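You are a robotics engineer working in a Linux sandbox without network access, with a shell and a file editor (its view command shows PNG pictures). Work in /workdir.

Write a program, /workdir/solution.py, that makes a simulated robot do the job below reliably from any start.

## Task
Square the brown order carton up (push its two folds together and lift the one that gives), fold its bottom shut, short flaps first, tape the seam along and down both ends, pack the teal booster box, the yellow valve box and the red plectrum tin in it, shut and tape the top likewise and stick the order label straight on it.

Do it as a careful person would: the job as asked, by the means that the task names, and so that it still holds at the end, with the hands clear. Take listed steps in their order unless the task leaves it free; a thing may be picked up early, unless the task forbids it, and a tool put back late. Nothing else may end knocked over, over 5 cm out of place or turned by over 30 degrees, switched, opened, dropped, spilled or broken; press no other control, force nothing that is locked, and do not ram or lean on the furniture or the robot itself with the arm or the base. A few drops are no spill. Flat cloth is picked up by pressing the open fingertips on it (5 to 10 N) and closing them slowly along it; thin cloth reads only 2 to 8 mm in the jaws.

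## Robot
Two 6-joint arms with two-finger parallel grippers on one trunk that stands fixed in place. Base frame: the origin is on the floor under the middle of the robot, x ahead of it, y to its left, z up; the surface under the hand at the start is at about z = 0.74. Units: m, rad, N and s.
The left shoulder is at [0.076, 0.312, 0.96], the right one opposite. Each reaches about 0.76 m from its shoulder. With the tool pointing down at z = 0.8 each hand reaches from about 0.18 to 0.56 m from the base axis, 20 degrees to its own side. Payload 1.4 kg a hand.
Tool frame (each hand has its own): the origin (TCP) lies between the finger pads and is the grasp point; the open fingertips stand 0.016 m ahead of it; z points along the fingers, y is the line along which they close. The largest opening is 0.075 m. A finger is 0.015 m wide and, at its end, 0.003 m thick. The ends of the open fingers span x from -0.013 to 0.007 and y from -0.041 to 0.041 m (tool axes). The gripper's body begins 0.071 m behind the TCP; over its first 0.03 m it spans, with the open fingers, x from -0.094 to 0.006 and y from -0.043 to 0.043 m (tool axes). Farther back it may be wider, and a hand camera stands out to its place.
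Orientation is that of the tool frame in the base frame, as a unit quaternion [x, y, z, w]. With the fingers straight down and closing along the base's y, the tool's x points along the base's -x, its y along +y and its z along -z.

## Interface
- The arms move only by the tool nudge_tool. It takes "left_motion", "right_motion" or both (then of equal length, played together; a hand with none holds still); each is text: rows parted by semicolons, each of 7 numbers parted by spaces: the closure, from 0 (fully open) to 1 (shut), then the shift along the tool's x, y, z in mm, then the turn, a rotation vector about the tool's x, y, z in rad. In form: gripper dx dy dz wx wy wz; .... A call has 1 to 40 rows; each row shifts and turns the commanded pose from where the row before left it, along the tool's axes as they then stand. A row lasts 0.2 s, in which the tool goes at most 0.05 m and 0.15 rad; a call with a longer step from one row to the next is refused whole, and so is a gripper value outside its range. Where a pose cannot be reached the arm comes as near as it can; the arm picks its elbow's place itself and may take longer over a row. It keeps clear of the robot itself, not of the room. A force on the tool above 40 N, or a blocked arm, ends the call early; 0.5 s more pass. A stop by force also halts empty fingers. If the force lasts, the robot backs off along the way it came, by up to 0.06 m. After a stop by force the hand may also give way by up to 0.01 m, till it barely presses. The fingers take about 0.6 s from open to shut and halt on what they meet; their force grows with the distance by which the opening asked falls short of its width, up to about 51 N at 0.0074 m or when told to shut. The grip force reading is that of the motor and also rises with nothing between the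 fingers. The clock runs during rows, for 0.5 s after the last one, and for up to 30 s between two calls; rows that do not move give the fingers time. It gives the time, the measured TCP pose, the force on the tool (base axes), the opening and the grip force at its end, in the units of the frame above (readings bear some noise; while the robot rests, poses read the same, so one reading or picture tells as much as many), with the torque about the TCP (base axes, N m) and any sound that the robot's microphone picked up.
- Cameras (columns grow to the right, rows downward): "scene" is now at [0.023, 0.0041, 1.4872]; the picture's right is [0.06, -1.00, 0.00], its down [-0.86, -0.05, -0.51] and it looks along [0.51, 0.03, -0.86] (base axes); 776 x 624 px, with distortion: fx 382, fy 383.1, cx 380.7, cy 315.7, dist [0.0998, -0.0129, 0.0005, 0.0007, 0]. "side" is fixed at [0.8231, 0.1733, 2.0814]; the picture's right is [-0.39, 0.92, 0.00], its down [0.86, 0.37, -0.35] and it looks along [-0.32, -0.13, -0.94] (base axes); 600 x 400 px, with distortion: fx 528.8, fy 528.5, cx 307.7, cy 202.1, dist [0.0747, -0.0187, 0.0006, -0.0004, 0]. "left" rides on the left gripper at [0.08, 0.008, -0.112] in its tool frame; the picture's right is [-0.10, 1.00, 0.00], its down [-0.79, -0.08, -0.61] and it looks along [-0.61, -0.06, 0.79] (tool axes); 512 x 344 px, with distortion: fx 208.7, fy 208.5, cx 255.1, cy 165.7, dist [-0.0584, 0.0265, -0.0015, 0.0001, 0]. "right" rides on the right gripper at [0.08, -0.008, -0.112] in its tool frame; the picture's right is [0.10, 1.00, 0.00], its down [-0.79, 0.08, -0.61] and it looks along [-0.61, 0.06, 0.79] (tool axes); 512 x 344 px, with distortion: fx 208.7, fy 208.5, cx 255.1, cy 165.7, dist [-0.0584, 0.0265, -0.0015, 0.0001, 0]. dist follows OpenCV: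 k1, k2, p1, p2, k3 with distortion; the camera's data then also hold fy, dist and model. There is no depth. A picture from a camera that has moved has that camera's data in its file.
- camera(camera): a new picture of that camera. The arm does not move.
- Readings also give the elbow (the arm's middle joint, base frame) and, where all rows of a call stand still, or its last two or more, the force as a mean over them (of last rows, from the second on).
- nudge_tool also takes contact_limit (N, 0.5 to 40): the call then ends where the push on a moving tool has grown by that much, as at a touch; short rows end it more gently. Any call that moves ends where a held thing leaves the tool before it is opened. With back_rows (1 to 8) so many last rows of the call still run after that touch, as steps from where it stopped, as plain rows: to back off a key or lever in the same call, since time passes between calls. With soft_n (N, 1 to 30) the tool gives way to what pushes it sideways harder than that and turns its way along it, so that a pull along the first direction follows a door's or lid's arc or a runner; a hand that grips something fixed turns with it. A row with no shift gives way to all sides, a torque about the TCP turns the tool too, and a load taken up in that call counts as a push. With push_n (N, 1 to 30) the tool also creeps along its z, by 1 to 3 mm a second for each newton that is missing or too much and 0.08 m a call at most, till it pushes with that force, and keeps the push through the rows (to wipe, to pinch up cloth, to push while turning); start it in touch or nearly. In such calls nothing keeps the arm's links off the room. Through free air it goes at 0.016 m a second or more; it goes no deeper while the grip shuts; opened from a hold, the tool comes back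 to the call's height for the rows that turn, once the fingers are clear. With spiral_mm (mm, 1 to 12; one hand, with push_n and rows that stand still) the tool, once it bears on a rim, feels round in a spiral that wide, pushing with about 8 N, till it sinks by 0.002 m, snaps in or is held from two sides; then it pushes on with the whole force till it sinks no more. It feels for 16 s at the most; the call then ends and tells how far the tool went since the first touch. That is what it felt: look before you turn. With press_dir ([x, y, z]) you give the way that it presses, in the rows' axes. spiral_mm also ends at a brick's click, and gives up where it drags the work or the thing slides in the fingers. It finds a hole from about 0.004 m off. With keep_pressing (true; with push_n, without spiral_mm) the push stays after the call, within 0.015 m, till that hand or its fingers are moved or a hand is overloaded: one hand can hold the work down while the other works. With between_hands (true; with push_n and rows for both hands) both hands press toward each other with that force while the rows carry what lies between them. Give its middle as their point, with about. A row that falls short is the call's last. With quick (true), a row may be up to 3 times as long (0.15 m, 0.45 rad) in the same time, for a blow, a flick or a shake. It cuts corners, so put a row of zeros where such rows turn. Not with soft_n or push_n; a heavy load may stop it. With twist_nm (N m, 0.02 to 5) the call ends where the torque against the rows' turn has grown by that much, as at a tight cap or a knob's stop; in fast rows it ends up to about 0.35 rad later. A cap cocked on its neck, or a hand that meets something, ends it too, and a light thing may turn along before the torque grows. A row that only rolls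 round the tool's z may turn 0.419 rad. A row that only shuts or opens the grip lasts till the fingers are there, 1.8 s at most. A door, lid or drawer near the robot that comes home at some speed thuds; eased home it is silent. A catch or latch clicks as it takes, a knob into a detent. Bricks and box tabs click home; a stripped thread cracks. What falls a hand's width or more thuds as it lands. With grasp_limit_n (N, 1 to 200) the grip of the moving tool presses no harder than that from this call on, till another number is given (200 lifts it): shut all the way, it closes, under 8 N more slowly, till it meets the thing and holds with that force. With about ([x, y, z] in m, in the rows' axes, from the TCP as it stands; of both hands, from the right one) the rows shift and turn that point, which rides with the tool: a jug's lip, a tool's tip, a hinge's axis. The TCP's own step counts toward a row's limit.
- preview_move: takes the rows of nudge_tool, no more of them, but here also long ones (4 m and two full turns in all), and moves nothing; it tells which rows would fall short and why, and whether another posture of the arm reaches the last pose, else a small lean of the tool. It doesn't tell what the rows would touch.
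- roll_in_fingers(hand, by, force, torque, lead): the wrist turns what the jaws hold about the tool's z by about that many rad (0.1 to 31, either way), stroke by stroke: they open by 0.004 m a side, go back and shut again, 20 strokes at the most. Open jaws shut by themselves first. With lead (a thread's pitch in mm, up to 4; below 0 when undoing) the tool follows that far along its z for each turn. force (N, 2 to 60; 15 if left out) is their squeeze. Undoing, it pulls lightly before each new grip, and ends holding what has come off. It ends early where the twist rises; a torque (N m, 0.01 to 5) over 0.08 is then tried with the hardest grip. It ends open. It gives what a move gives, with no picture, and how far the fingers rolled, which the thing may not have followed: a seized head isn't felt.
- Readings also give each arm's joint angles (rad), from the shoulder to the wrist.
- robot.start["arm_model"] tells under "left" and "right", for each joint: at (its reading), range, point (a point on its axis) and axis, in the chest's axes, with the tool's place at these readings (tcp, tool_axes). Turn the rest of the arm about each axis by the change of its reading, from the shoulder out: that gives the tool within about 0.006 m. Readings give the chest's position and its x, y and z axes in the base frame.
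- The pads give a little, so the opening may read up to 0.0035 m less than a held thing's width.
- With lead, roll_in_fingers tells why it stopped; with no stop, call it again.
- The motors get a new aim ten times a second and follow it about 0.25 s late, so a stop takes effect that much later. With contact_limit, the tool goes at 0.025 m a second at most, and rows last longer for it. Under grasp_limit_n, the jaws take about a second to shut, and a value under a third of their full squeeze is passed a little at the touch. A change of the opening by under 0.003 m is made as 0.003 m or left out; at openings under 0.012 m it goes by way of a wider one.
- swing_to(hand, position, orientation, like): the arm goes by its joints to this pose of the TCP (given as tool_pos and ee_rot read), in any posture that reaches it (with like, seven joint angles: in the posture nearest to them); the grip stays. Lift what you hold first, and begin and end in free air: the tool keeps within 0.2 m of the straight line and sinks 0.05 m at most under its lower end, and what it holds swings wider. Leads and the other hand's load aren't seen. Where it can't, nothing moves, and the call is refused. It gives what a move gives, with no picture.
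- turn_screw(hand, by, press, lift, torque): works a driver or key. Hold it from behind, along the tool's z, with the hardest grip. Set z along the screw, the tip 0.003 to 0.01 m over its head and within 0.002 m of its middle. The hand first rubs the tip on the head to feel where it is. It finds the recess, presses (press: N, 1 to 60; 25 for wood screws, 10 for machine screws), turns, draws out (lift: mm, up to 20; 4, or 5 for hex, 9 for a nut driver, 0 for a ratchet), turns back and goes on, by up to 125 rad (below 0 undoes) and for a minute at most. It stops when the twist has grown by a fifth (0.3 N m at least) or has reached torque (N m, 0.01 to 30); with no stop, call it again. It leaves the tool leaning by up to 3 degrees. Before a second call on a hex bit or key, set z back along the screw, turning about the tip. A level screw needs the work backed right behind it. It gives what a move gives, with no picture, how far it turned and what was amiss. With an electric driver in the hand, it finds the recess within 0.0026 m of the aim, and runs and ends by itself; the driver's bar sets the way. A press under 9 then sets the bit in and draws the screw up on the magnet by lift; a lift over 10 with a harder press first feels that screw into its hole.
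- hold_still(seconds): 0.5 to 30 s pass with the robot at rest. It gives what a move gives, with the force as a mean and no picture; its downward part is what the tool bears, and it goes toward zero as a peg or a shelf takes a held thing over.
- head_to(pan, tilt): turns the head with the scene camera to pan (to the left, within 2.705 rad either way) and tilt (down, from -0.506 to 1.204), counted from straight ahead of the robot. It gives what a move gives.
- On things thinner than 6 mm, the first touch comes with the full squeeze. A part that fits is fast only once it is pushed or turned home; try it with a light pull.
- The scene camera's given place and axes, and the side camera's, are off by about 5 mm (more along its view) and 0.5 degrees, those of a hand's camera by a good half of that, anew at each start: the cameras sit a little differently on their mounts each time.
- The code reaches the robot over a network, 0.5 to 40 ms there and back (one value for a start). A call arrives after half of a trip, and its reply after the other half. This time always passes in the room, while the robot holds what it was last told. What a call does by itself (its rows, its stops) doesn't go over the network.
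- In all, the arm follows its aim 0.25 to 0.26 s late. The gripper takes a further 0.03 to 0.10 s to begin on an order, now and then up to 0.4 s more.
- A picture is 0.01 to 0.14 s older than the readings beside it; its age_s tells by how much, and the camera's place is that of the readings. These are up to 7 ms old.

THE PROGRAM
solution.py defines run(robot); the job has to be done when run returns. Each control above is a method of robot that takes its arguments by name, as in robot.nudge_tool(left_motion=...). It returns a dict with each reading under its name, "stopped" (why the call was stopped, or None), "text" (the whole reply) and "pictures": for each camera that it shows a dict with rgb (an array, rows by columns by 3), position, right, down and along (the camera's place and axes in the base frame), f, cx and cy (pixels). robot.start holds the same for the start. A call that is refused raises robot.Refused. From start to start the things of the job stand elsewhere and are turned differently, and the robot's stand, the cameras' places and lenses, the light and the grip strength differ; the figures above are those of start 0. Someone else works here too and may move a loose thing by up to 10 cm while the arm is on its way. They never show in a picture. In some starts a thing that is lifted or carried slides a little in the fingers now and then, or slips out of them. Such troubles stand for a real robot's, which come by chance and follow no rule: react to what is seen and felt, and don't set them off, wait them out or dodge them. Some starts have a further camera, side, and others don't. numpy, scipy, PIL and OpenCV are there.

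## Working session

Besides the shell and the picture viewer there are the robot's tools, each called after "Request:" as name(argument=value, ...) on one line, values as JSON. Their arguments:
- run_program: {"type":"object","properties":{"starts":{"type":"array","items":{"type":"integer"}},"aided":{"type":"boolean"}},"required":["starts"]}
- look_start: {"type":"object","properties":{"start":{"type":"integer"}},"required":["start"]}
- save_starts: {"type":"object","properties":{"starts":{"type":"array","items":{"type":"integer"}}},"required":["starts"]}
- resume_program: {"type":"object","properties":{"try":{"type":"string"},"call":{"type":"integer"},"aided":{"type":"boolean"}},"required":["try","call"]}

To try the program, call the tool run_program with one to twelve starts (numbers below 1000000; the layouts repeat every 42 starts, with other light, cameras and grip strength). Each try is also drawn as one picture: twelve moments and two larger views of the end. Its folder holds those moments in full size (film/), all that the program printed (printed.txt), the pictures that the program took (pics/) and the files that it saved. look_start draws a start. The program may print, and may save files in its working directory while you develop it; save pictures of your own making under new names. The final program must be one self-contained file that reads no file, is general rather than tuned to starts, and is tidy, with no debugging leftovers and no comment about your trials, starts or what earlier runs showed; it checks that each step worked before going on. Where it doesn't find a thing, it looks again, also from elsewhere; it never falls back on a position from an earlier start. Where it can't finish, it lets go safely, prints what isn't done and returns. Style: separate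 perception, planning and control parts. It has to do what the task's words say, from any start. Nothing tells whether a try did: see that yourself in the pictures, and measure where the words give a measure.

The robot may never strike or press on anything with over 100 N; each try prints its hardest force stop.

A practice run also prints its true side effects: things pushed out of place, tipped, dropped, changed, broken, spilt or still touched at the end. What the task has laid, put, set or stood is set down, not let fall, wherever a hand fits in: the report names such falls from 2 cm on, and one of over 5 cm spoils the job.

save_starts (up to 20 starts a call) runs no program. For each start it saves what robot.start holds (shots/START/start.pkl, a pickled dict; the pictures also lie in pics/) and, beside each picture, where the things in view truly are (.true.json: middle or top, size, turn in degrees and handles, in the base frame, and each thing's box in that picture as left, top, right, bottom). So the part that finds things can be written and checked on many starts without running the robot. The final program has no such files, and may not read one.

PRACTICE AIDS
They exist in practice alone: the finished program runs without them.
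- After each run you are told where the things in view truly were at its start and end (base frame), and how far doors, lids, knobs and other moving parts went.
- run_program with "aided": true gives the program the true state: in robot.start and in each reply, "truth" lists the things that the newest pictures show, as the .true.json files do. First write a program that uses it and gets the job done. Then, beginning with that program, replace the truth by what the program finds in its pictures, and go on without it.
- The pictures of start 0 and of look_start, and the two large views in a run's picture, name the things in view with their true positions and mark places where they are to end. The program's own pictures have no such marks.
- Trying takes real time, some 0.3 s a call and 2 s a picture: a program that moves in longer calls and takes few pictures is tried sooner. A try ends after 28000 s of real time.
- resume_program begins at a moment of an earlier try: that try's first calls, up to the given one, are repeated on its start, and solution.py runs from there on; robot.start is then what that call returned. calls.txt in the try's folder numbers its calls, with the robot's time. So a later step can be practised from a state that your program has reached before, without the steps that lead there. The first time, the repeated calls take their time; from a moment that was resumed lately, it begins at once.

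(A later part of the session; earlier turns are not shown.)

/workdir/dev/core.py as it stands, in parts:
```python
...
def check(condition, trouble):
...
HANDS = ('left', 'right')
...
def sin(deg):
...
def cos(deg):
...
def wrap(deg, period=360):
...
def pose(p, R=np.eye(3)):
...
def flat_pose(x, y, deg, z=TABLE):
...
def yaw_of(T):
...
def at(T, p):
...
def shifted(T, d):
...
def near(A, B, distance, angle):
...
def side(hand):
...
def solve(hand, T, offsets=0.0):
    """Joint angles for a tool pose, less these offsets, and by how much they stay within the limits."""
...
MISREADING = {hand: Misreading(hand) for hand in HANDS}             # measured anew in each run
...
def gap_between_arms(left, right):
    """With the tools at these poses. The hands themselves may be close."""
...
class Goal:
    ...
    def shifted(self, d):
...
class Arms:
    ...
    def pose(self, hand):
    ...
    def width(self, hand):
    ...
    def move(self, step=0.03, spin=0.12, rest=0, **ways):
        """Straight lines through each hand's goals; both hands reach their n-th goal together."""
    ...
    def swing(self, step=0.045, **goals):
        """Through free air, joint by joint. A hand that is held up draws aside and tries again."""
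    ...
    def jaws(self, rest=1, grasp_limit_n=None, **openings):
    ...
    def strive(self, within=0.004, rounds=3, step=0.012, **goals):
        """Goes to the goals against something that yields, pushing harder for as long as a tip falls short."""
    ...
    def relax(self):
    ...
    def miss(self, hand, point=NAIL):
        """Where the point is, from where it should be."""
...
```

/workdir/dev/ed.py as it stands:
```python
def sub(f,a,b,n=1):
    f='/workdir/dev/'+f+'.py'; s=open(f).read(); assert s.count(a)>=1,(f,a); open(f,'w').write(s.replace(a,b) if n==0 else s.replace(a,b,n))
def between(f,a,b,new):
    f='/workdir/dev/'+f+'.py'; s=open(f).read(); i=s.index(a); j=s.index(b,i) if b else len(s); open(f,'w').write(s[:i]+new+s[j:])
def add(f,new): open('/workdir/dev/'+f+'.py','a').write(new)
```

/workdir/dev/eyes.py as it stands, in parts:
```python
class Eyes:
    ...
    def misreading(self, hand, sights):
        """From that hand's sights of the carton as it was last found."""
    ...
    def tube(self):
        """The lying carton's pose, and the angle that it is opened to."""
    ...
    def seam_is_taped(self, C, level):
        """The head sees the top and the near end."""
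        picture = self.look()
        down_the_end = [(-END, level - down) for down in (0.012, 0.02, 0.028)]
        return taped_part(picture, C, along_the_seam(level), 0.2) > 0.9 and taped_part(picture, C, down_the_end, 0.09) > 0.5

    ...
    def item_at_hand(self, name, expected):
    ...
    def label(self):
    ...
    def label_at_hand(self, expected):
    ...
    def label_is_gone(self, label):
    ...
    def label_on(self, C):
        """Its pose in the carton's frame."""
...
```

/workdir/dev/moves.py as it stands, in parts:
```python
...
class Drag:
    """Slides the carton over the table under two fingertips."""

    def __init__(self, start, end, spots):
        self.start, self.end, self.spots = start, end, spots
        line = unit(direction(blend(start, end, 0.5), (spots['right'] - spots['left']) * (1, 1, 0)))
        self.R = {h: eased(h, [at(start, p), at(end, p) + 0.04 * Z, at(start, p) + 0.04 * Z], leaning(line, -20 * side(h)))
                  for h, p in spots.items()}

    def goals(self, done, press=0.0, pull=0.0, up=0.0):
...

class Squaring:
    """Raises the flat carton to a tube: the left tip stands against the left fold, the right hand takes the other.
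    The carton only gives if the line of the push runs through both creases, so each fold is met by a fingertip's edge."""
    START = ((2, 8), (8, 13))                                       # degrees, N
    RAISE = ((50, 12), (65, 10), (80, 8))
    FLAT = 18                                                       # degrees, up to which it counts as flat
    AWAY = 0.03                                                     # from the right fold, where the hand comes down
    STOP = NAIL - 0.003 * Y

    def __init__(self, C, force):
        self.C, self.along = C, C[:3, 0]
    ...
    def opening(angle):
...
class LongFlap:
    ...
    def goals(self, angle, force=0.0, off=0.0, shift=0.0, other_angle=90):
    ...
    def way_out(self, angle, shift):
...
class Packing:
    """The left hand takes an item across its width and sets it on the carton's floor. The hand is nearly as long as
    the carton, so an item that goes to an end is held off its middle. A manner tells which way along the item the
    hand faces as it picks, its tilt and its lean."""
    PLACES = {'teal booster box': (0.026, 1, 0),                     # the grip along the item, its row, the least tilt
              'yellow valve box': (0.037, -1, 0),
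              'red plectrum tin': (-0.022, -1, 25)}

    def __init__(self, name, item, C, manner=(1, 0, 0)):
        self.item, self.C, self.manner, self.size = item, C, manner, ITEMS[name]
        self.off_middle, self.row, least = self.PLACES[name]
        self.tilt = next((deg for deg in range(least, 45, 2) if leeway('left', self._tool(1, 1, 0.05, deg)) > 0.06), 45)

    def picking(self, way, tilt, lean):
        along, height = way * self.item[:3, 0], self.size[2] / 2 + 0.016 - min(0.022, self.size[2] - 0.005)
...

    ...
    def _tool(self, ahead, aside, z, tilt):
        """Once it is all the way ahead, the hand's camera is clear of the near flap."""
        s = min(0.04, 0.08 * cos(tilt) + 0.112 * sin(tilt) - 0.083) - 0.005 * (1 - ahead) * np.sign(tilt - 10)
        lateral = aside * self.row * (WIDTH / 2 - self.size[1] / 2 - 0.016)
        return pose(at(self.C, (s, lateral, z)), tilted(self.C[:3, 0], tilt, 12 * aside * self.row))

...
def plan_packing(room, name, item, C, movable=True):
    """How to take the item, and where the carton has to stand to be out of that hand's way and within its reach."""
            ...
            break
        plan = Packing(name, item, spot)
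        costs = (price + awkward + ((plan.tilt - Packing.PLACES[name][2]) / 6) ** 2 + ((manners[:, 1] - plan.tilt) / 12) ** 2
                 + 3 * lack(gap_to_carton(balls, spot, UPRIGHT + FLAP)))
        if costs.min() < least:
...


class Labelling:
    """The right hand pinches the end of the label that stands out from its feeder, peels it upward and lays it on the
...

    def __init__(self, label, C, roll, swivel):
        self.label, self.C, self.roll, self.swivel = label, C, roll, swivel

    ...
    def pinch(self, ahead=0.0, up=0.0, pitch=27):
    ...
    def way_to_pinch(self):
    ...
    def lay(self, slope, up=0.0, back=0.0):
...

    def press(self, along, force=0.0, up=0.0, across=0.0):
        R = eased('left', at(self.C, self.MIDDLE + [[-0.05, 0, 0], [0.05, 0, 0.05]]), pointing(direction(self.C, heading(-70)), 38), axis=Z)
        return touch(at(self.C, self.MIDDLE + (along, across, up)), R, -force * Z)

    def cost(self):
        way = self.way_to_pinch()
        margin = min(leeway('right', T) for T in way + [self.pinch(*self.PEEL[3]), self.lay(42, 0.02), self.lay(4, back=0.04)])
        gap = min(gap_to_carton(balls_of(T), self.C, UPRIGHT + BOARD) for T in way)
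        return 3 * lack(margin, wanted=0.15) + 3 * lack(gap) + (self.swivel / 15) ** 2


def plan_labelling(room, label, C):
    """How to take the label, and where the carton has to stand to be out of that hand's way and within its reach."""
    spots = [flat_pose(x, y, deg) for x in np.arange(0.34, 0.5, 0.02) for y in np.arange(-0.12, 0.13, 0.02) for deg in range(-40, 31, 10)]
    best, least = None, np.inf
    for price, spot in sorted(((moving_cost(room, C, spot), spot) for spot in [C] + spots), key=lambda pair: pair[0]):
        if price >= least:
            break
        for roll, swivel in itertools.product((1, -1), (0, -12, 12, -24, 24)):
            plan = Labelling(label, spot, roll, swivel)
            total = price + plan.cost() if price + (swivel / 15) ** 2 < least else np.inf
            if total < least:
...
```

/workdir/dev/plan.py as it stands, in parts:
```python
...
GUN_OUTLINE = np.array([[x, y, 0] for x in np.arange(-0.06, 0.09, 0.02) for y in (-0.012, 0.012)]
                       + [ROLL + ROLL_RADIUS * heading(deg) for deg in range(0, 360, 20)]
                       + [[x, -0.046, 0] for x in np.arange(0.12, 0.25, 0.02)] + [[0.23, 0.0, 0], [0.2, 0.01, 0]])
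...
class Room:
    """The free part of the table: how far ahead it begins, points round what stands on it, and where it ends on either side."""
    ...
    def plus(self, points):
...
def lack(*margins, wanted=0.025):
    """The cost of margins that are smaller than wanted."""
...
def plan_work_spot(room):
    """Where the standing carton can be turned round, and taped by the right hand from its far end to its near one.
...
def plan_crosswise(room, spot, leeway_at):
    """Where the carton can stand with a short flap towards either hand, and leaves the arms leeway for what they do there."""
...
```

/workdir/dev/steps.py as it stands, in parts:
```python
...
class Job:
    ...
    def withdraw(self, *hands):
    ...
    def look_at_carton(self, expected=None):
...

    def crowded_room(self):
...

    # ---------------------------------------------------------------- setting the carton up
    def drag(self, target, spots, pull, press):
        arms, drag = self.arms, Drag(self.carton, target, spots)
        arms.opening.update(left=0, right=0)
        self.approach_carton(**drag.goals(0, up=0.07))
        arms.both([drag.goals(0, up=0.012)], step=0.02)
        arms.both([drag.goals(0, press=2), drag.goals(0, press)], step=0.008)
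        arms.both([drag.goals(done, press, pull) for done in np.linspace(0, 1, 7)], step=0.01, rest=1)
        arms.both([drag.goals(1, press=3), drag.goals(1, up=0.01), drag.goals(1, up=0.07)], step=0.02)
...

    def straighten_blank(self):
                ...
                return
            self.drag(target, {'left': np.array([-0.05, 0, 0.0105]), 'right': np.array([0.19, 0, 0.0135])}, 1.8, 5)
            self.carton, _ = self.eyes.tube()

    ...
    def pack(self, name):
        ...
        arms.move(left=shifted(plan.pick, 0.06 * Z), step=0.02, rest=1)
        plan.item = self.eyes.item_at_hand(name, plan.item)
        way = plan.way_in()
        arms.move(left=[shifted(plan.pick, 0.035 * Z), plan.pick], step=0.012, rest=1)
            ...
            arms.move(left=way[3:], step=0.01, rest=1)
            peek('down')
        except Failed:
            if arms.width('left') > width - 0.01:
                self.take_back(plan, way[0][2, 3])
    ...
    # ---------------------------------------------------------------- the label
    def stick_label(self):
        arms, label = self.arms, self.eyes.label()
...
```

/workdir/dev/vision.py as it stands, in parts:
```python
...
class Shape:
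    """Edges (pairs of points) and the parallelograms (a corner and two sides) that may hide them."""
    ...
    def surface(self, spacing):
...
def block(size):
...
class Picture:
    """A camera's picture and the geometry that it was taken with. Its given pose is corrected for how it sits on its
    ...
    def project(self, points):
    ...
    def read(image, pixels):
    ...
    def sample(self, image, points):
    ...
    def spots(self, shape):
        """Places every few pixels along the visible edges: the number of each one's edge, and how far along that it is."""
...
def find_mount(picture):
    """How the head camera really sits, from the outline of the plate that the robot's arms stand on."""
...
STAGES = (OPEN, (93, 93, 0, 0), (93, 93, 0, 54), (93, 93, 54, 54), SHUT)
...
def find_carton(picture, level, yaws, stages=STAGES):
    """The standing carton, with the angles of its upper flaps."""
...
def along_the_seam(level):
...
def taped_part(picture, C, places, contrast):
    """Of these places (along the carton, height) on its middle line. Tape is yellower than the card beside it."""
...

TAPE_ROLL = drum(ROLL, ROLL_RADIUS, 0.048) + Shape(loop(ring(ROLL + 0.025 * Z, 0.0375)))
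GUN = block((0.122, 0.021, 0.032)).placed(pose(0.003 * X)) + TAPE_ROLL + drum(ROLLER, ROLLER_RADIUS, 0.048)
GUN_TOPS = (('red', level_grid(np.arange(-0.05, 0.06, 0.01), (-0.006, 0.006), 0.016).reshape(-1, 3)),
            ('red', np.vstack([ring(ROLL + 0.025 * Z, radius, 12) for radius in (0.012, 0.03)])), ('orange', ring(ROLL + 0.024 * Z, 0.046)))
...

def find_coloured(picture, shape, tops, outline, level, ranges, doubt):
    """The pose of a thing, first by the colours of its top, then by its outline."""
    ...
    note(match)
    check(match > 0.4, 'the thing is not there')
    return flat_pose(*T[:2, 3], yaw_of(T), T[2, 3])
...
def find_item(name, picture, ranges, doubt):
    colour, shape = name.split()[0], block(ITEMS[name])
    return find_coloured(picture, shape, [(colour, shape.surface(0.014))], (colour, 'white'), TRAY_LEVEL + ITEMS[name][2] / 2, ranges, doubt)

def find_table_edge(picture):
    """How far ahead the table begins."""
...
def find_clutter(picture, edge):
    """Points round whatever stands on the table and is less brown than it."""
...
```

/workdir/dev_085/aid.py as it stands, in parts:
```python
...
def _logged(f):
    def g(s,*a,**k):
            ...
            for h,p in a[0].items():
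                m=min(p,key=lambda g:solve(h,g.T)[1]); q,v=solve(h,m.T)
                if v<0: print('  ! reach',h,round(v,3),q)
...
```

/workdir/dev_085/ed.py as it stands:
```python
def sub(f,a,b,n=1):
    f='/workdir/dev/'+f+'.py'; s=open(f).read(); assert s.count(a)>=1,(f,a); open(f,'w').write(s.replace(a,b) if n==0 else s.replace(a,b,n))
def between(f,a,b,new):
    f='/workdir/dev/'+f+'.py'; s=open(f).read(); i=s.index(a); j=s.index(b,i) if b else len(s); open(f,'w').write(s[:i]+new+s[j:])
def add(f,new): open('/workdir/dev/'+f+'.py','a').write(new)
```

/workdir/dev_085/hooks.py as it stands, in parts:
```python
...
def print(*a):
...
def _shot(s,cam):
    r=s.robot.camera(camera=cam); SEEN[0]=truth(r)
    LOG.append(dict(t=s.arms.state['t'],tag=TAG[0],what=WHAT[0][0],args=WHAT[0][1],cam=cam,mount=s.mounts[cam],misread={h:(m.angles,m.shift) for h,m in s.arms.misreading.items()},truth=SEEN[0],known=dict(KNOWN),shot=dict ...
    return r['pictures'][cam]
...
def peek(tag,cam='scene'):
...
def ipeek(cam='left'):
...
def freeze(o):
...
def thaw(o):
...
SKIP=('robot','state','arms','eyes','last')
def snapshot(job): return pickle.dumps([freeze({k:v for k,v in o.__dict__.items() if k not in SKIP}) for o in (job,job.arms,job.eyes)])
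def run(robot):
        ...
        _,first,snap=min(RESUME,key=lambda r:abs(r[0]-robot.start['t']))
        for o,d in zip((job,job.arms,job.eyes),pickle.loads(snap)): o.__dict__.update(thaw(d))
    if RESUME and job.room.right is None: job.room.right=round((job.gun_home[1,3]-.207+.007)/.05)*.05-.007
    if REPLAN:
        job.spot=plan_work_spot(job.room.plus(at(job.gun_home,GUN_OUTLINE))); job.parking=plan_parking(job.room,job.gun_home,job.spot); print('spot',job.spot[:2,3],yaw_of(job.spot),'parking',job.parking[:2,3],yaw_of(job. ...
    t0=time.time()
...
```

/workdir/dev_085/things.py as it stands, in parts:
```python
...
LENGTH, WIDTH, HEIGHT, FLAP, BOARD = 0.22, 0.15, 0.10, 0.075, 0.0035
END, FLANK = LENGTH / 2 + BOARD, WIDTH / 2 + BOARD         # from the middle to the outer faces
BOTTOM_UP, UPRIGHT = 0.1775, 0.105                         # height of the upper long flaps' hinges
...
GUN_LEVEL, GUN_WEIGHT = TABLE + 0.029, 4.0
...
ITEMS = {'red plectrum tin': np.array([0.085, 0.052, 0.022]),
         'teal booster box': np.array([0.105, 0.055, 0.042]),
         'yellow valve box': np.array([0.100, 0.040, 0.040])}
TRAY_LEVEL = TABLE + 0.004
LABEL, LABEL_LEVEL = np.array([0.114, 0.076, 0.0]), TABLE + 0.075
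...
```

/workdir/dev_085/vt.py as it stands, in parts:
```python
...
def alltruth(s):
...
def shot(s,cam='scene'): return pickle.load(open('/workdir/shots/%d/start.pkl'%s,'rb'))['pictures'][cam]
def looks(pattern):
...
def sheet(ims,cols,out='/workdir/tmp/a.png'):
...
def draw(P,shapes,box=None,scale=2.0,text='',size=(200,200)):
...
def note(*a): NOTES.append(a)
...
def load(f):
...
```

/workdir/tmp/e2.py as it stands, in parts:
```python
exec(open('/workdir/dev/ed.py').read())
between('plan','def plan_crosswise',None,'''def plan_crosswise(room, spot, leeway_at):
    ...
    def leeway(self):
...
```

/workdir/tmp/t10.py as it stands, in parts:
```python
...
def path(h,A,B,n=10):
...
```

```bash
cd /workdir; for k in "> gun " "> label " "> item " "> label_on"; do echo "$k"; grep -h "$k" runs/08[35]*/detail.txt | grep -v FAILED | awk '{print $NF}' | sort -n | head -6 | tr '\n' ' '; echo; done; grep -h "> item .*FAILED\|> gun .*FAILED" runs/08[35]*/detail.txt | head; grep -H "seam_is_taped" runs/085*/detail.txt | cut -c10-130; cat > tmp/t26.py <<'E'
exec(open('/workdir/dev/vt.py').read())
ims=[]
for run in('085_start17','085_start9'):
  for l in looks(run):
    if l['what']=='seam_is_taped' and l['args'][1]==UPRIGHT:
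        P=Picture(l['shot'],l['mount']); c=P.project(at(l['args'][0],(-.06,0,.08))); box=(int(c[0]-70),int(c[1]-70),int(c[0]+70),int(c[1]+70))
        ims.append(draw(P,[Shape([[at(l['args'][0],(-END,0,UPRIGHT-.0281)),at(l['args'][0],(-END,.001,UPRIGHT-.028))]])],box=box,scale=2.5,text=run+' %s'%l['t']))
sheet(ims,3)
E
python3 tmp/t26.py
```

```text
> gun 
0.959 0.963 0.967 0.974 0.974 0.975 
> label 
0.495 0.543 0.607 0.626 0.678 0.688 
> item 
0.468 0.475 0.485 0.495 0.538 0.611 
> label_on
0.997 1.0 1.0 1.0 1.0 1.0 
   > gun FAILED the tape gun is not to be seen []
start10/detail.txt:   > seam_is_taped 561.1 True [0.57 0.58] [0.41 0.44]
start11/detail.txt:   > seam_is_taped 562.9 True [0.47 0.5 ] [0.32 0.33]
start11/detail.txt:   > seam_is_taped 1085.2 True [0.4  0.49] [0.13 0.15]
start12/detail.txt:   > seam_is_taped 601.1 True [0.56 0.57] [0.24 0.28]
start12/detail.txt:   > seam_is_taped 1088.3 True [0.57 0.57] [0.13 0.13]
start17/detail.txt:   > seam_is_taped 565.6 True [0.51 0.56] [0.09 0.11]
start17/detail.txt:   > seam_is_taped 1071.5 False [0.51 0.54] [0.06 0.07]
start17/detail.txt:   > seam_is_taped 1201.6 True [0.51 0.55] [0.08 0.1 ]
start20/detail.txt:   > seam_is_taped 568.7 True [0.43 0.48] [0.33 0.36]
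start31/detail.txt:   > seam_is_taped 556.0 True [0.56 0.58] [0.37 0.38]
start31/detail.txt:   > seam_is_taped 1098.3 True [0.55 0.57] [0.24 0.24]
start4/detail.txt:   > seam_is_taped 644.5 True [0.55 0.58] [0.41 0.43]
start4/detail.txt:   > seam_is_taped 1193.7 True [0.56 0.57] [0.32 0.33]
start6/detail.txt:   > seam_is_taped 539.6 True [0.55 0.56] [0.45 0.46]
start8/detail.txt:   > seam_is_taped 537.6 True [0.48 0.49] [0.36 0.38]
start8/detail.txt:   > seam_is_taped 1020.1 True [0.46 0.5 ] [0.23 0.24]
start9/detail.txt:   > seam_is_taped 557.6 True [0.58 0.59] [0.41 0.41]
start9/detail.txt:   > seam_is_taped 1054.4 True [0.57 0.59] [0.15 0.16]
```

View /workdir/tmp/a.png

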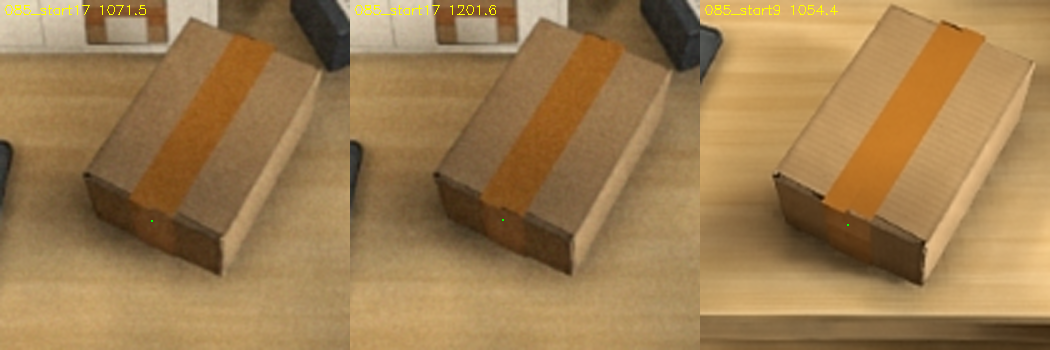

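```bash
cd /workdir; cat > tmp/t27.py <<'E'
exec(open('/workdir/dev/vt.py').read())
R=collections.defaultdict(list)
def meas(P,C,level):
    pts=at(C,[[(-END,a,level-d) for a in(-.055,-.042,-.007,.007,.042,.055)] for d in(.012,.02,.028)])
    out=[]
    for im in(P.soft[...,2],P.soft[...,1],P.soft[...,1]+P.soft[...,2]):
        v=P.sample(im,pts); out+=[np.median(v[:,2:4].min(1)-v[:,[0,5]].min(1)),np.median(v[:,2:4].mean(1)-v[:,[0,1,4,5]].mean(1))]
    return out
for run in sorted(glob.glob('/workdir/runs/08[35]*')):
    if not os.path.exists(run+'/log.pkl'): continue
    L=list(looks(run.split('/')[-1])); 
    for i,l in enumerate(L):
        if l['what']=='seam_is_taped':
            C,level=l['args']; R['pos'].append(meas(Picture(l['shot'],l['mount']),C,level))
            first=not any(m['what']=='seam_is_taped' and m['tag']==l['tag'] for m in L[:i])
            b=[m for m in L[:i] if m['what']=='carton' and m['tag']==l['tag']][0]
            if first:
                P=Picture(b['shot'],b['mount']); f=find_carton(P,level,(yaw_of(C)-16,yaw_of(C)+17,8),[STAGES[3]])
                R['neg'].append(meas(P,f.pose,level))
for k,v in R.items(): v=np.sort(v,0); print(k,len(v)); print(v[:5] if k=='pos' else v[-4:]); print(np.median(v,0))
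E
time python3 tmp/t27.py
```

```text
pos 38
[[0.069 0.058 0.065 0.062 0.127 0.121]
 [0.094 0.1   0.071 0.075 0.164 0.174]
 [0.095 0.109 0.072 0.075 0.164 0.193]
 [0.108 0.113 0.078 0.085 0.183 0.2  ]
 [0.119 0.118 0.08  0.087 0.208 0.2  ]]
[0.303 0.3   0.146 0.15  0.454 0.443]
neg 37
[[0.023 0.015 0.018 0.013 0.038 0.021]
 [0.026 0.017 0.019 0.015 0.045 0.022]
 [0.03  0.032 0.026 0.016 0.048 0.031]
 [0.062 0.042 0.027 0.019 0.087 0.059]]
[0.011 0.005 0.007 0.002 0.017 0.007]
real	1m2.081s
user	1m0.742s
sys	0m1.283s
```

```bash
cd /workdir; cat > tmp/e3.py <<'E'
exec(open('/workdir/dev/ed.py').read())
sub('vision',"\n\nTAPE_ROLL = ",'''

def tape_runs_down(picture, C, level):
    """The near end, which is mostly in the shade."""
    places = [[(-END, aside, level - down) for aside in (-0.007, 0.007, -0.055, -0.042, 0.042, 0.055)] for down in (0.012, 0.02, 0.028)]
    warmth = picture.sample(picture.soft, at(C, places))[..., 1:].sum(2)
    note(np.median(warmth[:, :2].mean(1) - warmth[:, 2:].mean(1)))
    return np.median(warmth[:, :2].mean(1) - warmth[:, 2:].mean(1)) > 0.08


TAPE_ROLL = ''')
between('eyes',"        down_the_end = [","\n    # ----------------------------------------------------------------","""        return taped_part(picture, C, along_the_seam(level), 0.2) > 0.9 and tape_runs_down(picture, C, level)
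""")
sub('vision',"def find_coloured(picture, shape, tops, outline, level, ranges, doubt):","def find_coloured(picture, shape, tops, outline, level, ranges, doubt, least=0.45):")
sub('vision',"check(match > 0.4, 'the thing is not there')","check(match > least, 'the thing is not there')")
sub('vision',"""    colour, shape = name.split()[0], block(ITEMS[name])
    return find_coloured(picture, shape, [(colour, shape.surface(0.014))], (colour, 'white'), TRAY_LEVEL + ITEMS[name][2] / 2, ranges, doubt)""",
"""    \"\"\"Its print takes up much of its face.\"\"\"
    colour, shape, level = name.split()[0], block(ITEMS[name]), TRAY_LEVEL + ITEMS[name][2] / 2
    return find_coloured(picture, shape, [(colour, shape.surface(0.014))], (colour, 'white'), level, ranges, doubt, 0.3)""")
# ---- packing
between('moves',"    PLACES = {'teal booster box'","    def picking",'''    PLACES = {'teal booster box': (-0.031, 1, 0),                    # where along the carton, in which row, the least tilt
              'yellow valve box': (-0.044, -1, 0),
              'red plectrum tin': (0.065, -1, 25)}

    def __init__(self, name, item, C, manner=(1, 0, 0)):
        self.item, self.C, self.manner, self.size = item, C, manner, ITEMS[name]
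        self.place, self.row, least = self.PLACES[name]
        self.tilt = next((deg for deg in range(least, 45, 2) if leeway('left', self._tool(1, 1, 0.05, deg)) > 0.06), 45)
        self.off_middle = min(self._station(self.tilt) - self.place, self.size[0] / 2 - 0.009)
        self.shortfall = self._station(self.tilt) - self.off_middle - self.place

    @staticmethod
    def _station(tilt):
        """How far ahead the hand has to be for its camera to clear the near flap."""
        return 0.042 if tilt >= 25 else 0.08 * cos(tilt) + 0.112 * sin(tilt) - 0.083

''')
between('moves','        """Once it is all the way ahead','        lateral = ',"""        s = self._station(tilt) - (1 - ahead) * np.interp(tilt, (0, 10, 25), (-0.005, 0, 0.01))
""")
sub('moves',"((plan.tilt - Packing.PLACES[name][2]) / 6) ** 2 + ","((plan.tilt - Packing.PLACES[name][2]) / 8) ** 2 + (plan.shortfall / 0.008) ** 2\n                 + ")
sub('moves',"(manners[:, 1] - plan.tilt) / 12) ** 2\n                 + 3 * lack","(manners[:, 1] - plan.tilt) / 12) ** 2 + 3 * lack")
sub('steps',"""        plan.item = self.eyes.item_at_hand(name, plan.item)
""","""        seen = self.eyes.item_at_hand(name, plan.item)
        check(near(seen, plan.item, 0.025, 12), 'the %s was moved' % name)
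        plan.item = plan.item if near(seen, plan.item, 0.012, 5) else seen
""")
E
python3 tmp/e3.py; cat > tmp/t28.py <<'E'
exec(open('/workdir/dev/vt.py').read())
exec(open('/workdir/dev/plan.py').read()); exec(open('/workdir/dev/moves.py').read())
say=lambda *a:0
def setup(s):
    T=alltruth(s); sh=shot(s); P=Picture(sh); P=Picture(sh,find_mount(P))
    g=T['red tape gun']; G=flat_pose(*g['handles'][0][:2],g['yaw'],GUN_LEVEL)
    items={n:flat_pose(*T[n]['centre'][:2],T[n]['yaw'],T[n]['centre'][2]) for n in ITEMS}
    l=T['order label']; Lb=flat_pose(*l['centre'][:2],wrap(l['yaw']+90,180),LABEL_LEVEL)
    edge=find_table_edge(P); cl=find_clutter(P,edge)
    return T,G,items,Lb,edge,cl
if __name__=='__main__':
  for d in sorted(glob.glob('/workdir/runs/08[35]*/log.pkl'))[int(sys.argv[1])::2]:
    L=pickle.load(open(d,'rb')); S=pickle.loads([l for l in L if l.get('index')==1][0]['snap']); J=S[0]; o=J['room']
    if len(o)<5: o=(*o,-.6)
    room=Room(o[1],o[2].astype(float),o[3],o[4])
    for h in HANDS: MISREADING[h].__dict__.update(S[1]['misreading'][h][1])
    T={}
    for l in L:
        if 'truth' in l and l['t']<100: T.update(l['truth'])
    cr=room.plus(at(J['gun_home'],GUN_OUTLINE)); C=spot=plan_work_spot(cr); f=lambda T:'%.2f %.2f %3.0f'%(*T[:2,3],yaw_of(T))
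    out=[d[18:25],f(spot),'|',f(plan_crosswise(cr,spot,leeway_to_stand_up)),'|',f(plan_crosswise(cr,spot,leeway_at_short_flaps))]
    cr=room.plus(at(J['parking'],GUN_OUTLINE))
    for n in Packing.PLACES:
        p=plan_packing(cr,n,flat_pose(*T[n]['centre'][:2],T[n]['yaw'],T[n]['centre'][2]),C); C=p.C
        out+=['||',f(C),'t%d sf %d'%(p.tilt,p.shortfall*1000),tuple(map(int,p.manner))]
    print(*out,flush=True)
E
(python3 tmp/t28.py 0 > tmp/o0 & python3 tmp/t28.py 1 > tmp/o1; wait); sort tmp/o0 tmp/o1 | awk '!s[$1]++'
```

```text
start1/ 0.42 -0.05 -30 | 0.39 -0.05 -96 | 0.40 -0.05 -93 || 0.40 -0.04 -40 t0 sf 0 (-1, 0, 9) || 0.40 -0.04 -30 t0 sf 0 (-1, 3, 0) || 0.38 -0.07 -20 t25 sf 0 (1, 24, 0)
start10 0.43 -0.10 -30 | 0.42 -0.10 -99 | 0.41 -0.10 -90 || 0.38 -0.05   0 t6 sf 0 (-1, 3, 18) || 0.38 -0.07 -10 t4 sf 7 (-1, 3, 0) || 0.42 -0.07 -10 t25 sf 0 (-1, 24, 0)
start11 0.42 -0.02 -30 | 0.39 -0.02 -96 | 0.40 -0.02 -93 || 0.38 -0.02 -20 t0 sf 0 (1, 0, 0) || 0.38 -0.02 -20 t0 sf 0 (1, -3, 0) || 0.38 -0.02 -20 t25 sf 0 (-1, 24, 0)
start12 0.42 -0.03 -30 | 0.39 -0.03 -93 | 0.40 -0.03 -93 || 0.40 -0.02 -30 t0 sf 0 (1, 0, 0) || 0.40 -0.02 -30 t0 sf 0 (1, -3, 0) || 0.40 -0.02 -30 t25 sf 0 (-1, 24, -3)
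start13 0.43 -0.03 -30 | 0.42 -0.03 -96 | 0.41 -0.03 -93 || 0.44 0.01 -30 t0 sf 0 (-1, 0, 0) || 0.44 0.01 -30 t0 sf 0 (-1, 0, 0) || 0.44 0.01 -30 t25 sf 0 (-1, 24, 0)
start17 0.42 -0.00 -28 | 0.40 -0.00 -93 | 0.40 -0.00 -93 || 0.42 -0.00 -28 t0 sf 0 (1, 0, 0) || 0.42 -0.00 -28 t0 sf 0 (1, 0, 0) || 0.42 -0.00 -28 t25 sf 0 (-1, 24, 0)
start2/ 0.42 0.03 -24 | 0.39 0.03 -93 | 0.40 0.03 -93 || 0.42 0.03 -24 t0 sf 0 (-1, 0, 0) || 0.42 0.03 -24 t0 sf 0 (-1, 0, 0) || 0.42 0.03 -24 t25 sf 0 (1, 24, 0)
start20 0.42 -0.03 -30 | 0.39 -0.03 -93 | 0.40 -0.03 -93 || 0.40 -0.03 -30 t0 sf 0 (1, -3, 0) || 0.40 -0.03 -30 t0 sf 0 (1, 0, 0) || 0.40 -0.03 -30 t25 sf 0 (-1, 24, 0)
start28 0.42 -0.01 -28 | 0.39 -0.01 -96 | 0.40 -0.01 -93 || 0.42 -0.01 -28 t0 sf 0 (1, 0, 0) || 0.42 -0.01 -28 t0 sf 0 (1, 0, 0) || 0.42 -0.01 -28 t25 sf 0 (1, 24, 0)
start3/ 0.41 0.03 -26 | 0.38 0.03 -93 | 0.39 0.03 -93 || 0.41 0.03 -26 t0 sf 0 (1, 0, 0) || 0.41 0.03 -26 t0 sf 0 (1, 0, 0) || 0.41 0.03 -26 t25 sf 0 (1, 24, 0)
start31 0.43 -0.04 -32 | 0.43 -0.04 -105 | 0.41 -0.04 -90 || 0.42 -0.00 -10 t0 sf 0 (1, 0, 0) || 0.42 -0.00 -10 t0 sf 0 (1, 0, 0) || 0.42 -0.00 -10 t25 sf 0 (-1, 24, -6)
start4/ 0.42 -0.09 -30 | 0.40 -0.09 -93 | 0.40 -0.09 -93 || 0.38 -0.06 -30 t4 sf 0 (-1, 6, 15) || 0.38 -0.06 -30 t0 sf 0 (-1, 6, 0) || 0.38 -0.11 -20 t25 sf 0 (1, 24, 0)
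start41 0.46 -0.08 -36 | 0.45 -0.07 -105 | 0.46 -0.07 -93 || 0.48 0.05 -50 t4 sf 0 (-1, 3, 0) || 0.48 0.05   0 t2 sf 3 (1, 6, 3) || 0.48 0.05   0 t25 sf 0 (-1, 15, -18)
start5/ 0.42 -0.01 -28 | 0.39 -0.01 -93 | 0.40 -0.01 -93 || 0.42 -0.01 -28 t0 sf 0 (-1, -6, 0) || 0.42 -0.01 -28 t0 sf 0 (-1, 0, 0) || 0.42 -0.01 -28 t25 sf 0 (1, 24, 0)
start6/ 0.42 -0.03 -30 | 0.40 -0.03 -93 | 0.40 -0.03 -93 || 0.38 -0.03 -20 t0 sf 0 (1, 0, 0) || 0.38 -0.03 -20 t0 sf 0 (1, -3, 0) || 0.38 -0.03 -20 t25 sf 0 (-1, 24, 0)
start7/ 0.42 -0.01 -28 | 0.39 -0.01 -96 | 0.40 -0.01 -93 || 0.40 -0.02 -20 t0 sf 0 (1, -6, 0) || 0.40 -0.02 -20 t0 sf 0 (1, -3, 0) || 0.40 -0.02 -20 t25 sf 0 (-1, 24, 0)
start8/ 0.42 -0.03 -30 | 0.39 -0.03 -93 | 0.40 -0.03 -93 || 0.40 -0.01 -30 t0 sf 0 (1, 0, 0) || 0.40 -0.01 -30 t0 sf 0 (1, -3, 0) || 0.40 -0.01 -30 t25 sf 0 (-1, 24, -3)
start9/ 0.42 -0.03 -30 | 0.39 -0.03 -93 | 0.40 -0.03 -93 || 0.40 -0.03 -30 t0 sf 0 (1, -3, 0) || 0.40 -0.03 -30 t0 sf 0 (1, 0, 0) || 0.40 -0.03 -30 t25 sf 0 (-1, 24, 0)
```

```bash
cd /workdir; cat > tmp/e4.py <<'E'
exec(open('/workdir/dev/ed.py').read())
sub('moves','''

class Squaring:''','''
    def cost(self):
        ends = [{h: goal.T for h, goal in self.goals(done, up=0.04).items()} for done in (0, 1)]
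        return sum(lack(*(leeway(*item) for item in end.items()), wanted=0.07) + lack(gap_between_arms(**end), wanted=0.05) for end in ends)


def drag_blank(start, end):
    return Drag(start, end, {'left': np.array([-0.05, 0, 0.0105]), 'right': np.array([0.19, 0, 0.0135])}, 1.8, 5)


def drag_shut_carton(start, end):
    """By two corners of its top."""
    return min((Drag(start, end, {h: np.array([0.06 * way * side(h) - 0.01, -0.05 * side(h), UPRIGHT + BOARD / 2]) for h in HANDS}, 2.5, 7)
                for way in (1, -1)), key=Drag.cost)


class Squaring:''')
sub('moves','''    def __init__(self, start, end, spots):
        self.start, self.end, self.spots = start, end, spots
''','''    def __init__(self, start, end, spots, pull, press):
        self.start, self.end, self.spots, self.pull, self.press = start, end, spots, pull, press
''')
between('steps',"    def drag(self","        arms.opening.update(left=0, right=0)","""    def drag(self, drag):
        arms = self.arms
""")
sub('steps',"drag.goals(0, press)]","drag.goals(0, drag.press)]")
sub('steps',"drag.goals(done, press, pull)","drag.goals(done, drag.press, drag.pull)")
between('steps',"            self.drag(target, {'left'","            self.carton, _ = self.eyes.tube()","            self.drag(drag_blank(self.carton, target))\n")
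sub('moves',"def __init__(self, label, C, roll, swivel):","def __init__(self, label, C, roll=1, swivel=0):")
sub('moves',"""        return 3 * lack(margin, wanted=0.15) + 3 * lack(gap) + (self.swivel / 15) ** 2
""","""        between_arms = gap_between_arms(self.press(0.01).T, self.way_out()[0])
        return 3 * (lack(margin, wanted=0.15) + lack(gap) + lack(between_arms, wanted=0.05)) + (self.swivel / 15) ** 2
""")
sub('moves',"    def press(self, along","""    def way_out(self):
        return [self.lay(4, 0.012, 0.04), shifted(self.lay(4, 0.07, 0.04), -0.07 * Y)]

    def press(self, along""")
sub('moves',"    def press(self, along, force=0.0, up=0.0, across=0.0):","    def press(self, along, force=0.0, up=0.0):")
sub('moves',"(along, across, up)","(along, 0, up)")
between('steps',"    def stick_label(self):",None,'''    def plan_label(self):
        """Makes room for the right hand between the carton and the feeder."""
        for _ in range(3):
            plan = plan_labelling(self.crowded_room(), self.eyes.label(), self.carton)
            say('plan', plan.C[:2, 3], yaw_of(plan.C), plan.roll, plan.swivel, plan.cost())
            if plan.C is self.carton:
                break
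            self.drag(drag_shut_carton(self.carton, plan.C))
            self.look_at_carton(plan.C)
        plan.C = self.carton
        return plan

    def peel_label(self, plan):
        arms, way = self.arms, plan.way_to_pinch()
        arms.opening['right'] = 0.046
        arms.swing(right=way[0])
        check(near(self.eyes.label_at_hand(plan.label), plan.label, 0.025, 12), 'the label was moved')
        arms.strive(right=way[1], rounds=2)
        plan.label = pose(self.eyes.label_at_hand(plan.label)[:3, 3], plan.label[:3, :3])
        arms.strive(right=plan.pinch(), within=0.002, rounds=2)
        arms.jaws(right=0, rest=2)
        peek('pinch')
        say('width', arms.width('right'))
        arms.move(right=[plan.pinch(*stage) for stage in plan.PEEL], step=0.006)
        arms.relax()
        check(self.eyes.label_is_gone(plan.label), 'the hand missed the label')

    def hold_label(self, plan):
        self.arms.opening['left'] = 0
        self.arms.swing(left=plan.press(0.01, up=0.05))
        self.arms.move(left=[plan.press(0.01, up=0.01), plan.press(0.01, 6)], step=0.01, rest=1)

    def lay_label(self, plan):
        arms = self.arms
        arms.swing(right=plan.lay(42, 0.04), step=0.02)
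        ipeek('right')
        ipeek('scene')
        arms.move(right=[plan.lay(slope) for slope in (42, 30, 18, 8, 4)], step=0.006, rest=1)
        self.hold_label(plan)
        arms.jaws(right=0.012, rest=2)
        arms.move(right=plan.way_out()[0], step=0.005)
        arms.move(right=plan.way_out()[1])
        self.withdraw('right')

    def stick_label(self):
        self.look_at_carton()
        if self.peeled:
            plan = Labelling(self.eyes.label_on(self.carton), self.carton)
            self.hold_label(plan)
        else:
            plan = self.plan_label()
            self.peel_label(plan)
            self.peeled = True
            self.lay_label(plan)
        self.arms.move(left=[plan.press(along, 5) for along in (0.05, -0.055)], step=0.012, rest=1)
        self.arms.move(left=[plan.press(-0.055), plan.press(-0.055, up=0.07)])
        self.withdraw()
        ipeek('scene')
        self.look_at_carton()
        check(abs(yaw_of(self.eyes.label_on(self.carton))) < 10, 'the label is not straight')
''')
sub('steps',"""            peek('down')
""","""            peek('down')
            check(np.linalg.norm(arms.miss('left')) < 0.038, 'the %s does not go down' % name)
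""")
# hooks
sub('hooks',"for h,m in s.arms.misreading.items()","for h,m in MISREADING.items()")
sub('hooks',"for o in (job,job.arms,job.eyes)])","for o in (job,job.arms,job.eyes)]+[freeze(MISREADING)])")
sub('hooks',"o.__dict__.update(thaw(d))\n","o.__dict__.update(thaw(d))\n        MISREADING.update(job.arms.__dict__.get('misreading') or thaw(pickle.loads(snap)[3]))\n        if job.landing is None: job.landing=job.crosswise\n")
sub('hooks',"m=min(p,key=lambda g:solve(h,g.T)[1]); q,v=solve(h,m.T)","m=min(p,key=lambda g:leeway(h,g.T)); q,v=solve(h,m.T)[0],leeway(h,m.T)")
E
python3 tmp/e4.py; cat > tmp/t29.py <<'E'
exec(open('/workdir/tmp/t28.py').read().split("if __name__")[0])
for d in sorted(glob.glob('/workdir/runs/08[35]*/log.pkl'))[int(sys.argv[1])::2]:
    L=pickle.load(open(d,'rb')); S=pickle.loads([l for l in L if l.get('index')==1][0]['snap']); J=S[0]; o=J['room']
    if len(o)<5: o=(*o,-.6)
    room=Room(o[1],o[2].astype(float),o[3],o[4])
    for h in HANDS: MISREADING[h].__dict__.update(S[1]['misreading'][h][1])
    T={}
    for l in L:
        if 'truth' in l and l['t']<100: T.update(l['truth'])
    l=T['order label']; Lb=flat_pose(*l['centre'][:2],wrap(l['yaw']+90,180),LABEL_LEVEL)
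    cr=room.plus(at(J['gun_home'],GUN_OUTLINE)); C=J['spot']; f=lambda T:'%.2f %.2f %3.0f'%(*T[:2,3],yaw_of(T))
    t0=time.time(); p=plan_labelling(cr,Lb,C); dr=drag_shut_carton(C,p.C)
    print(d[18:25],f(Lb),'|',f(C),'->',f(p.C),p.roll,p.swivel,'cost %.2f gap %.3f %.3f'%(p.cost(),gap_between_arms(p.press(.01).T,p.way_out()[0]),gap_between_arms(p.press(.01).T,p.way_out()[1])),'out %.2f'%leeway('right',p.way_out()[1]),'drag',dr.spots['left'][0].round(2),'%.2f'%dr.cost(),'%.0fs'%(time.time()-t0),flush=True)
E
(python3 tmp/t29.py 0 > tmp/o0 & python3 tmp/t29.py 1 > tmp/o1; wait); sort tmp/o0 tmp/o1 | awk '!s[$1]++'
```

```text
start1/ 0.69 -0.25  23 | 0.43 -0.05 -36 -> 0.42 -0.04 -20 -1 0 cost 0.00 gap 0.057 0.056 out 0.48 drag -0.07 0.00 1s
start10 0.73 -0.31  22 | 0.43 -0.10 -30 -> 0.43 -0.10 -30 -1 0 cost 0.53 gap 0.029 0.038 out 0.51 drag -0.07 0.00 0s
start11 0.53 -0.24 -15 | 0.42 -0.02 -30 -> 0.42 -0.02 -30 -1 12 cost 0.64 gap 0.065 0.065 out 0.48 drag -0.07 0.00 0s
start12 0.69 -0.12  19 | 0.42 -0.03 -30 -> 0.40 0.04 -10 -1 0 cost 0.00 gap 0.057 0.066 out 0.54 drag -0.07 0.00 2s
start13 0.72 -0.20   0 | 0.43 -0.03 -30 -> 0.42 0.02 -20 -1 0 cost 0.00 gap 0.053 0.056 out 0.49 drag -0.07 0.00 1s
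start17 0.60 -0.18  25 | 0.42 -0.00 -28 -> 0.42 -0.00 -28 -1 0 cost 0.22 gap 0.036 0.043 out 0.42 drag -0.07 0.00 1s
start2/ 0.62 -0.15   2 | 0.43 0.04 -28 -> 0.44 0.06 -20 -1 0 cost 0.03 gap 0.045 0.056 out 0.49 drag -0.07 0.00 1s
start20 0.64 -0.26  -4 | 0.42 -0.03 -30 -> 0.44 -0.02 -20 -1 0 cost 0.00 gap 0.058 0.056 out 0.53 drag -0.07 0.00 1s
start28 0.63 -0.19  11 | 0.43 0.00 -32 -> 0.43 0.00 -32 -1 12 cost 0.64 gap 0.053 0.061 out 0.49 drag -0.07 0.00 0s
start3/ 0.62 -0.11 -21 | 0.41 0.04 -27 -> 0.36 0.10  10 -1 12 cost 0.73 gap 0.074 0.110 out 0.58 drag -0.07 0.00 13s
start31 0.72 -0.20   0 | 0.43 -0.03 -30 -> 0.44 -0.02  10 1 0 cost 0.00 gap 0.086 0.109 out 0.26 drag -0.07 0.00 2s
start4/ 0.68 -0.32  35 | 0.42 -0.09 -30 -> 0.46 -0.08  10 1 0 cost 0.08 gap 0.087 0.110 out 0.17 drag -0.07 0.00 4s
start41 0.76 -0.12 -15 | 0.47 -0.07 -34 -> 0.46 0.00   0 1 12 cost 12.73 gap 0.091 0.119 out 0.24 drag -0.07 0.00 20s
start5/ 0.65 -0.18   3 | 0.43 -0.01 -33 -> 0.44 0.04 -20 -1 0 cost 0.05 gap 0.048 0.056 out 0.52 drag -0.07 0.00 2s
start6/ 0.66 -0.18 -11 | 0.42 -0.03 -30 -> 0.34 0.02 -20 -1 0 cost 0.05 gap 0.046 0.056 out 0.34 drag -0.07 0.00 10s
start7/ 0.62 -0.19  18 | 0.43 -0.00 -33 -> 0.43 -0.00 -33 -1 12 cost 0.64 gap 0.051 0.061 out 0.49 drag -0.07 0.00 0s
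start8/ 0.67 -0.15   0 | 0.42 -0.03 -30 -> 0.40 0.06 -10 -1 0 cost 0.03 gap 0.057 0.065 out 0.50 drag -0.07 0.00 6s
start9/ 0.69 -0.15   2 | 0.42 -0.03 -30 -> 0.38 0.02 -20 -1 0 cost 0.24 gap 0.057 0.056 out 0.50 drag -0.07 0.00 5s<string>:38: RuntimeWarning: invalid value encountered in divide
<string>:38: RuntimeWarning: invalid value encountered in divide
```

```bash
cd /workdir; sed -i 's/lack(between_arms, wanted=0.05))/lack(between_arms, wanted=0.06))/; s/3 \* (lack(margin, wanted=0.15) + lack(gap) + lack(between_arms, wanted=0.06))/3 * (lack(margin, wanted=0.15) + lack(gap) + 2 * lack(between_arms, wanted=0.06))/' dev/moves.py; ls shots | sort -n | tr '\n' ' '; cat > tmp/t30.py <<'E'
exec(open('/workdir/tmp/t28.py').read().split("def setup")[0])
CO=[]
say=lambda *a:CO.append(a[-1])
def setup(s):
    T=alltruth(s); sh=shot(s); P=Picture(sh); P=Picture(sh,find_mount(P))
    g=T['red tape gun']; G=flat_pose(*g['handles'][0][:2],g['yaw'],GUN_LEVEL)
    items={n:flat_pose(*T[n]['centre'][:2],T[n]['yaw'],T[n]['centre'][2]) for n in ITEMS}
    l=T['order label']; Lb=flat_pose(*l['centre'][:2],wrap(l['yaw']+90,180),LABEL_LEVEL)
    return T,G,items,Lb,P
if __name__=='__main__':
  s=int(sys.argv[1]); T,G,items,Lb,P=setup(s); print(T.keys()); sheet([P.rgb.astype(np.uint8)],1)
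E
grep -l "def room\|Room(" tmp/*.py | head; sed -n 1,12p tmp/t12.py | cut -c1-220
```

```text
0 1 2 3 4 5 6 7 8 9 10 11 12 13 14 15 16 17 18 19 20 21 22 23 24 25 26 27 28 29 30 31 32 33 34 35 36 37 38 39 40 41 42 43 tmp/ed2.py
tmp/ed3.py
tmp/p1.py
tmp/p2.py
tmp/p5.py
tmp/p6.py
tmp/plan_old.py
tmp/t11.py
tmp/t28.py
tmp/t29.py
exec(open('/workdir/dev/vt.py').read())
exec(open('/workdir/dev/plan.py').read()); exec(open('/workdir/dev/moves.py').read())
for lv,a,b in ((BOTTOM_UP,(.42,-.1,-100),(.43,-.1,-30)),(UPRIGHT,(.428,-.085,-32),(.38,-.06,0)),(UPRIGHT,(.38,-.123,16),(.42,-.1,-100)),(UPRIGHT,(.4,-.13,0),(.42,-.1,-100)),(UPRIGHT,(.46,-.1,-105),(.47,-.09,-36)),(BOTTOM
    C=flat_pose(*a)
    try: h,w=plan_turning(C,flat_pose(*b),lv); print(a,b,h,at(inv(C),w[0][:3,3]),C[:3,:3].T@w[0][:3,2],min(solve(h,T)[1] for T in w), bearing(w[-1][:3,2]))
    except Failed as e: print(a,b,e)
```

```bash
cd /workdir; python3 - <<'E'
exec(open('/workdir/dev/vt.py').read())
T=alltruth(41); print({k:(v['centre'],v['size'],v['yaw']) for k,v in T.items() if not k.startswith('C ')})
l=[l for l in looks('085_start41') if l['what']=='label'][0]; im=l['shot']['rgb'][60:420,130:680]; sheet([im],1)
E
```

```text
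{'C': ([0.53, 0.091, 0.742], [0.22, 0.101, 0.004], -96.0), 'teal booster box': ([0.47, 0.311, 0.765], [0.105, 0.055, 0.042], -60.0), 'yellow valve box': ([0.542, 0.351, 0.764], [0.1, 0.04, 0.04], -60.0), 'red plectrum tin': ([0.613, 0.392, 0.755], [0.085, 0.052, 0.022], -60.0), 'order label': ([0.762, -0.123, 0.815], [0.076, 0.114, 0.0], -105.0), 'order tray': ([0.541, 0.351, 0.746], [0.15, 0.26, 0.012], -61.0)}
```

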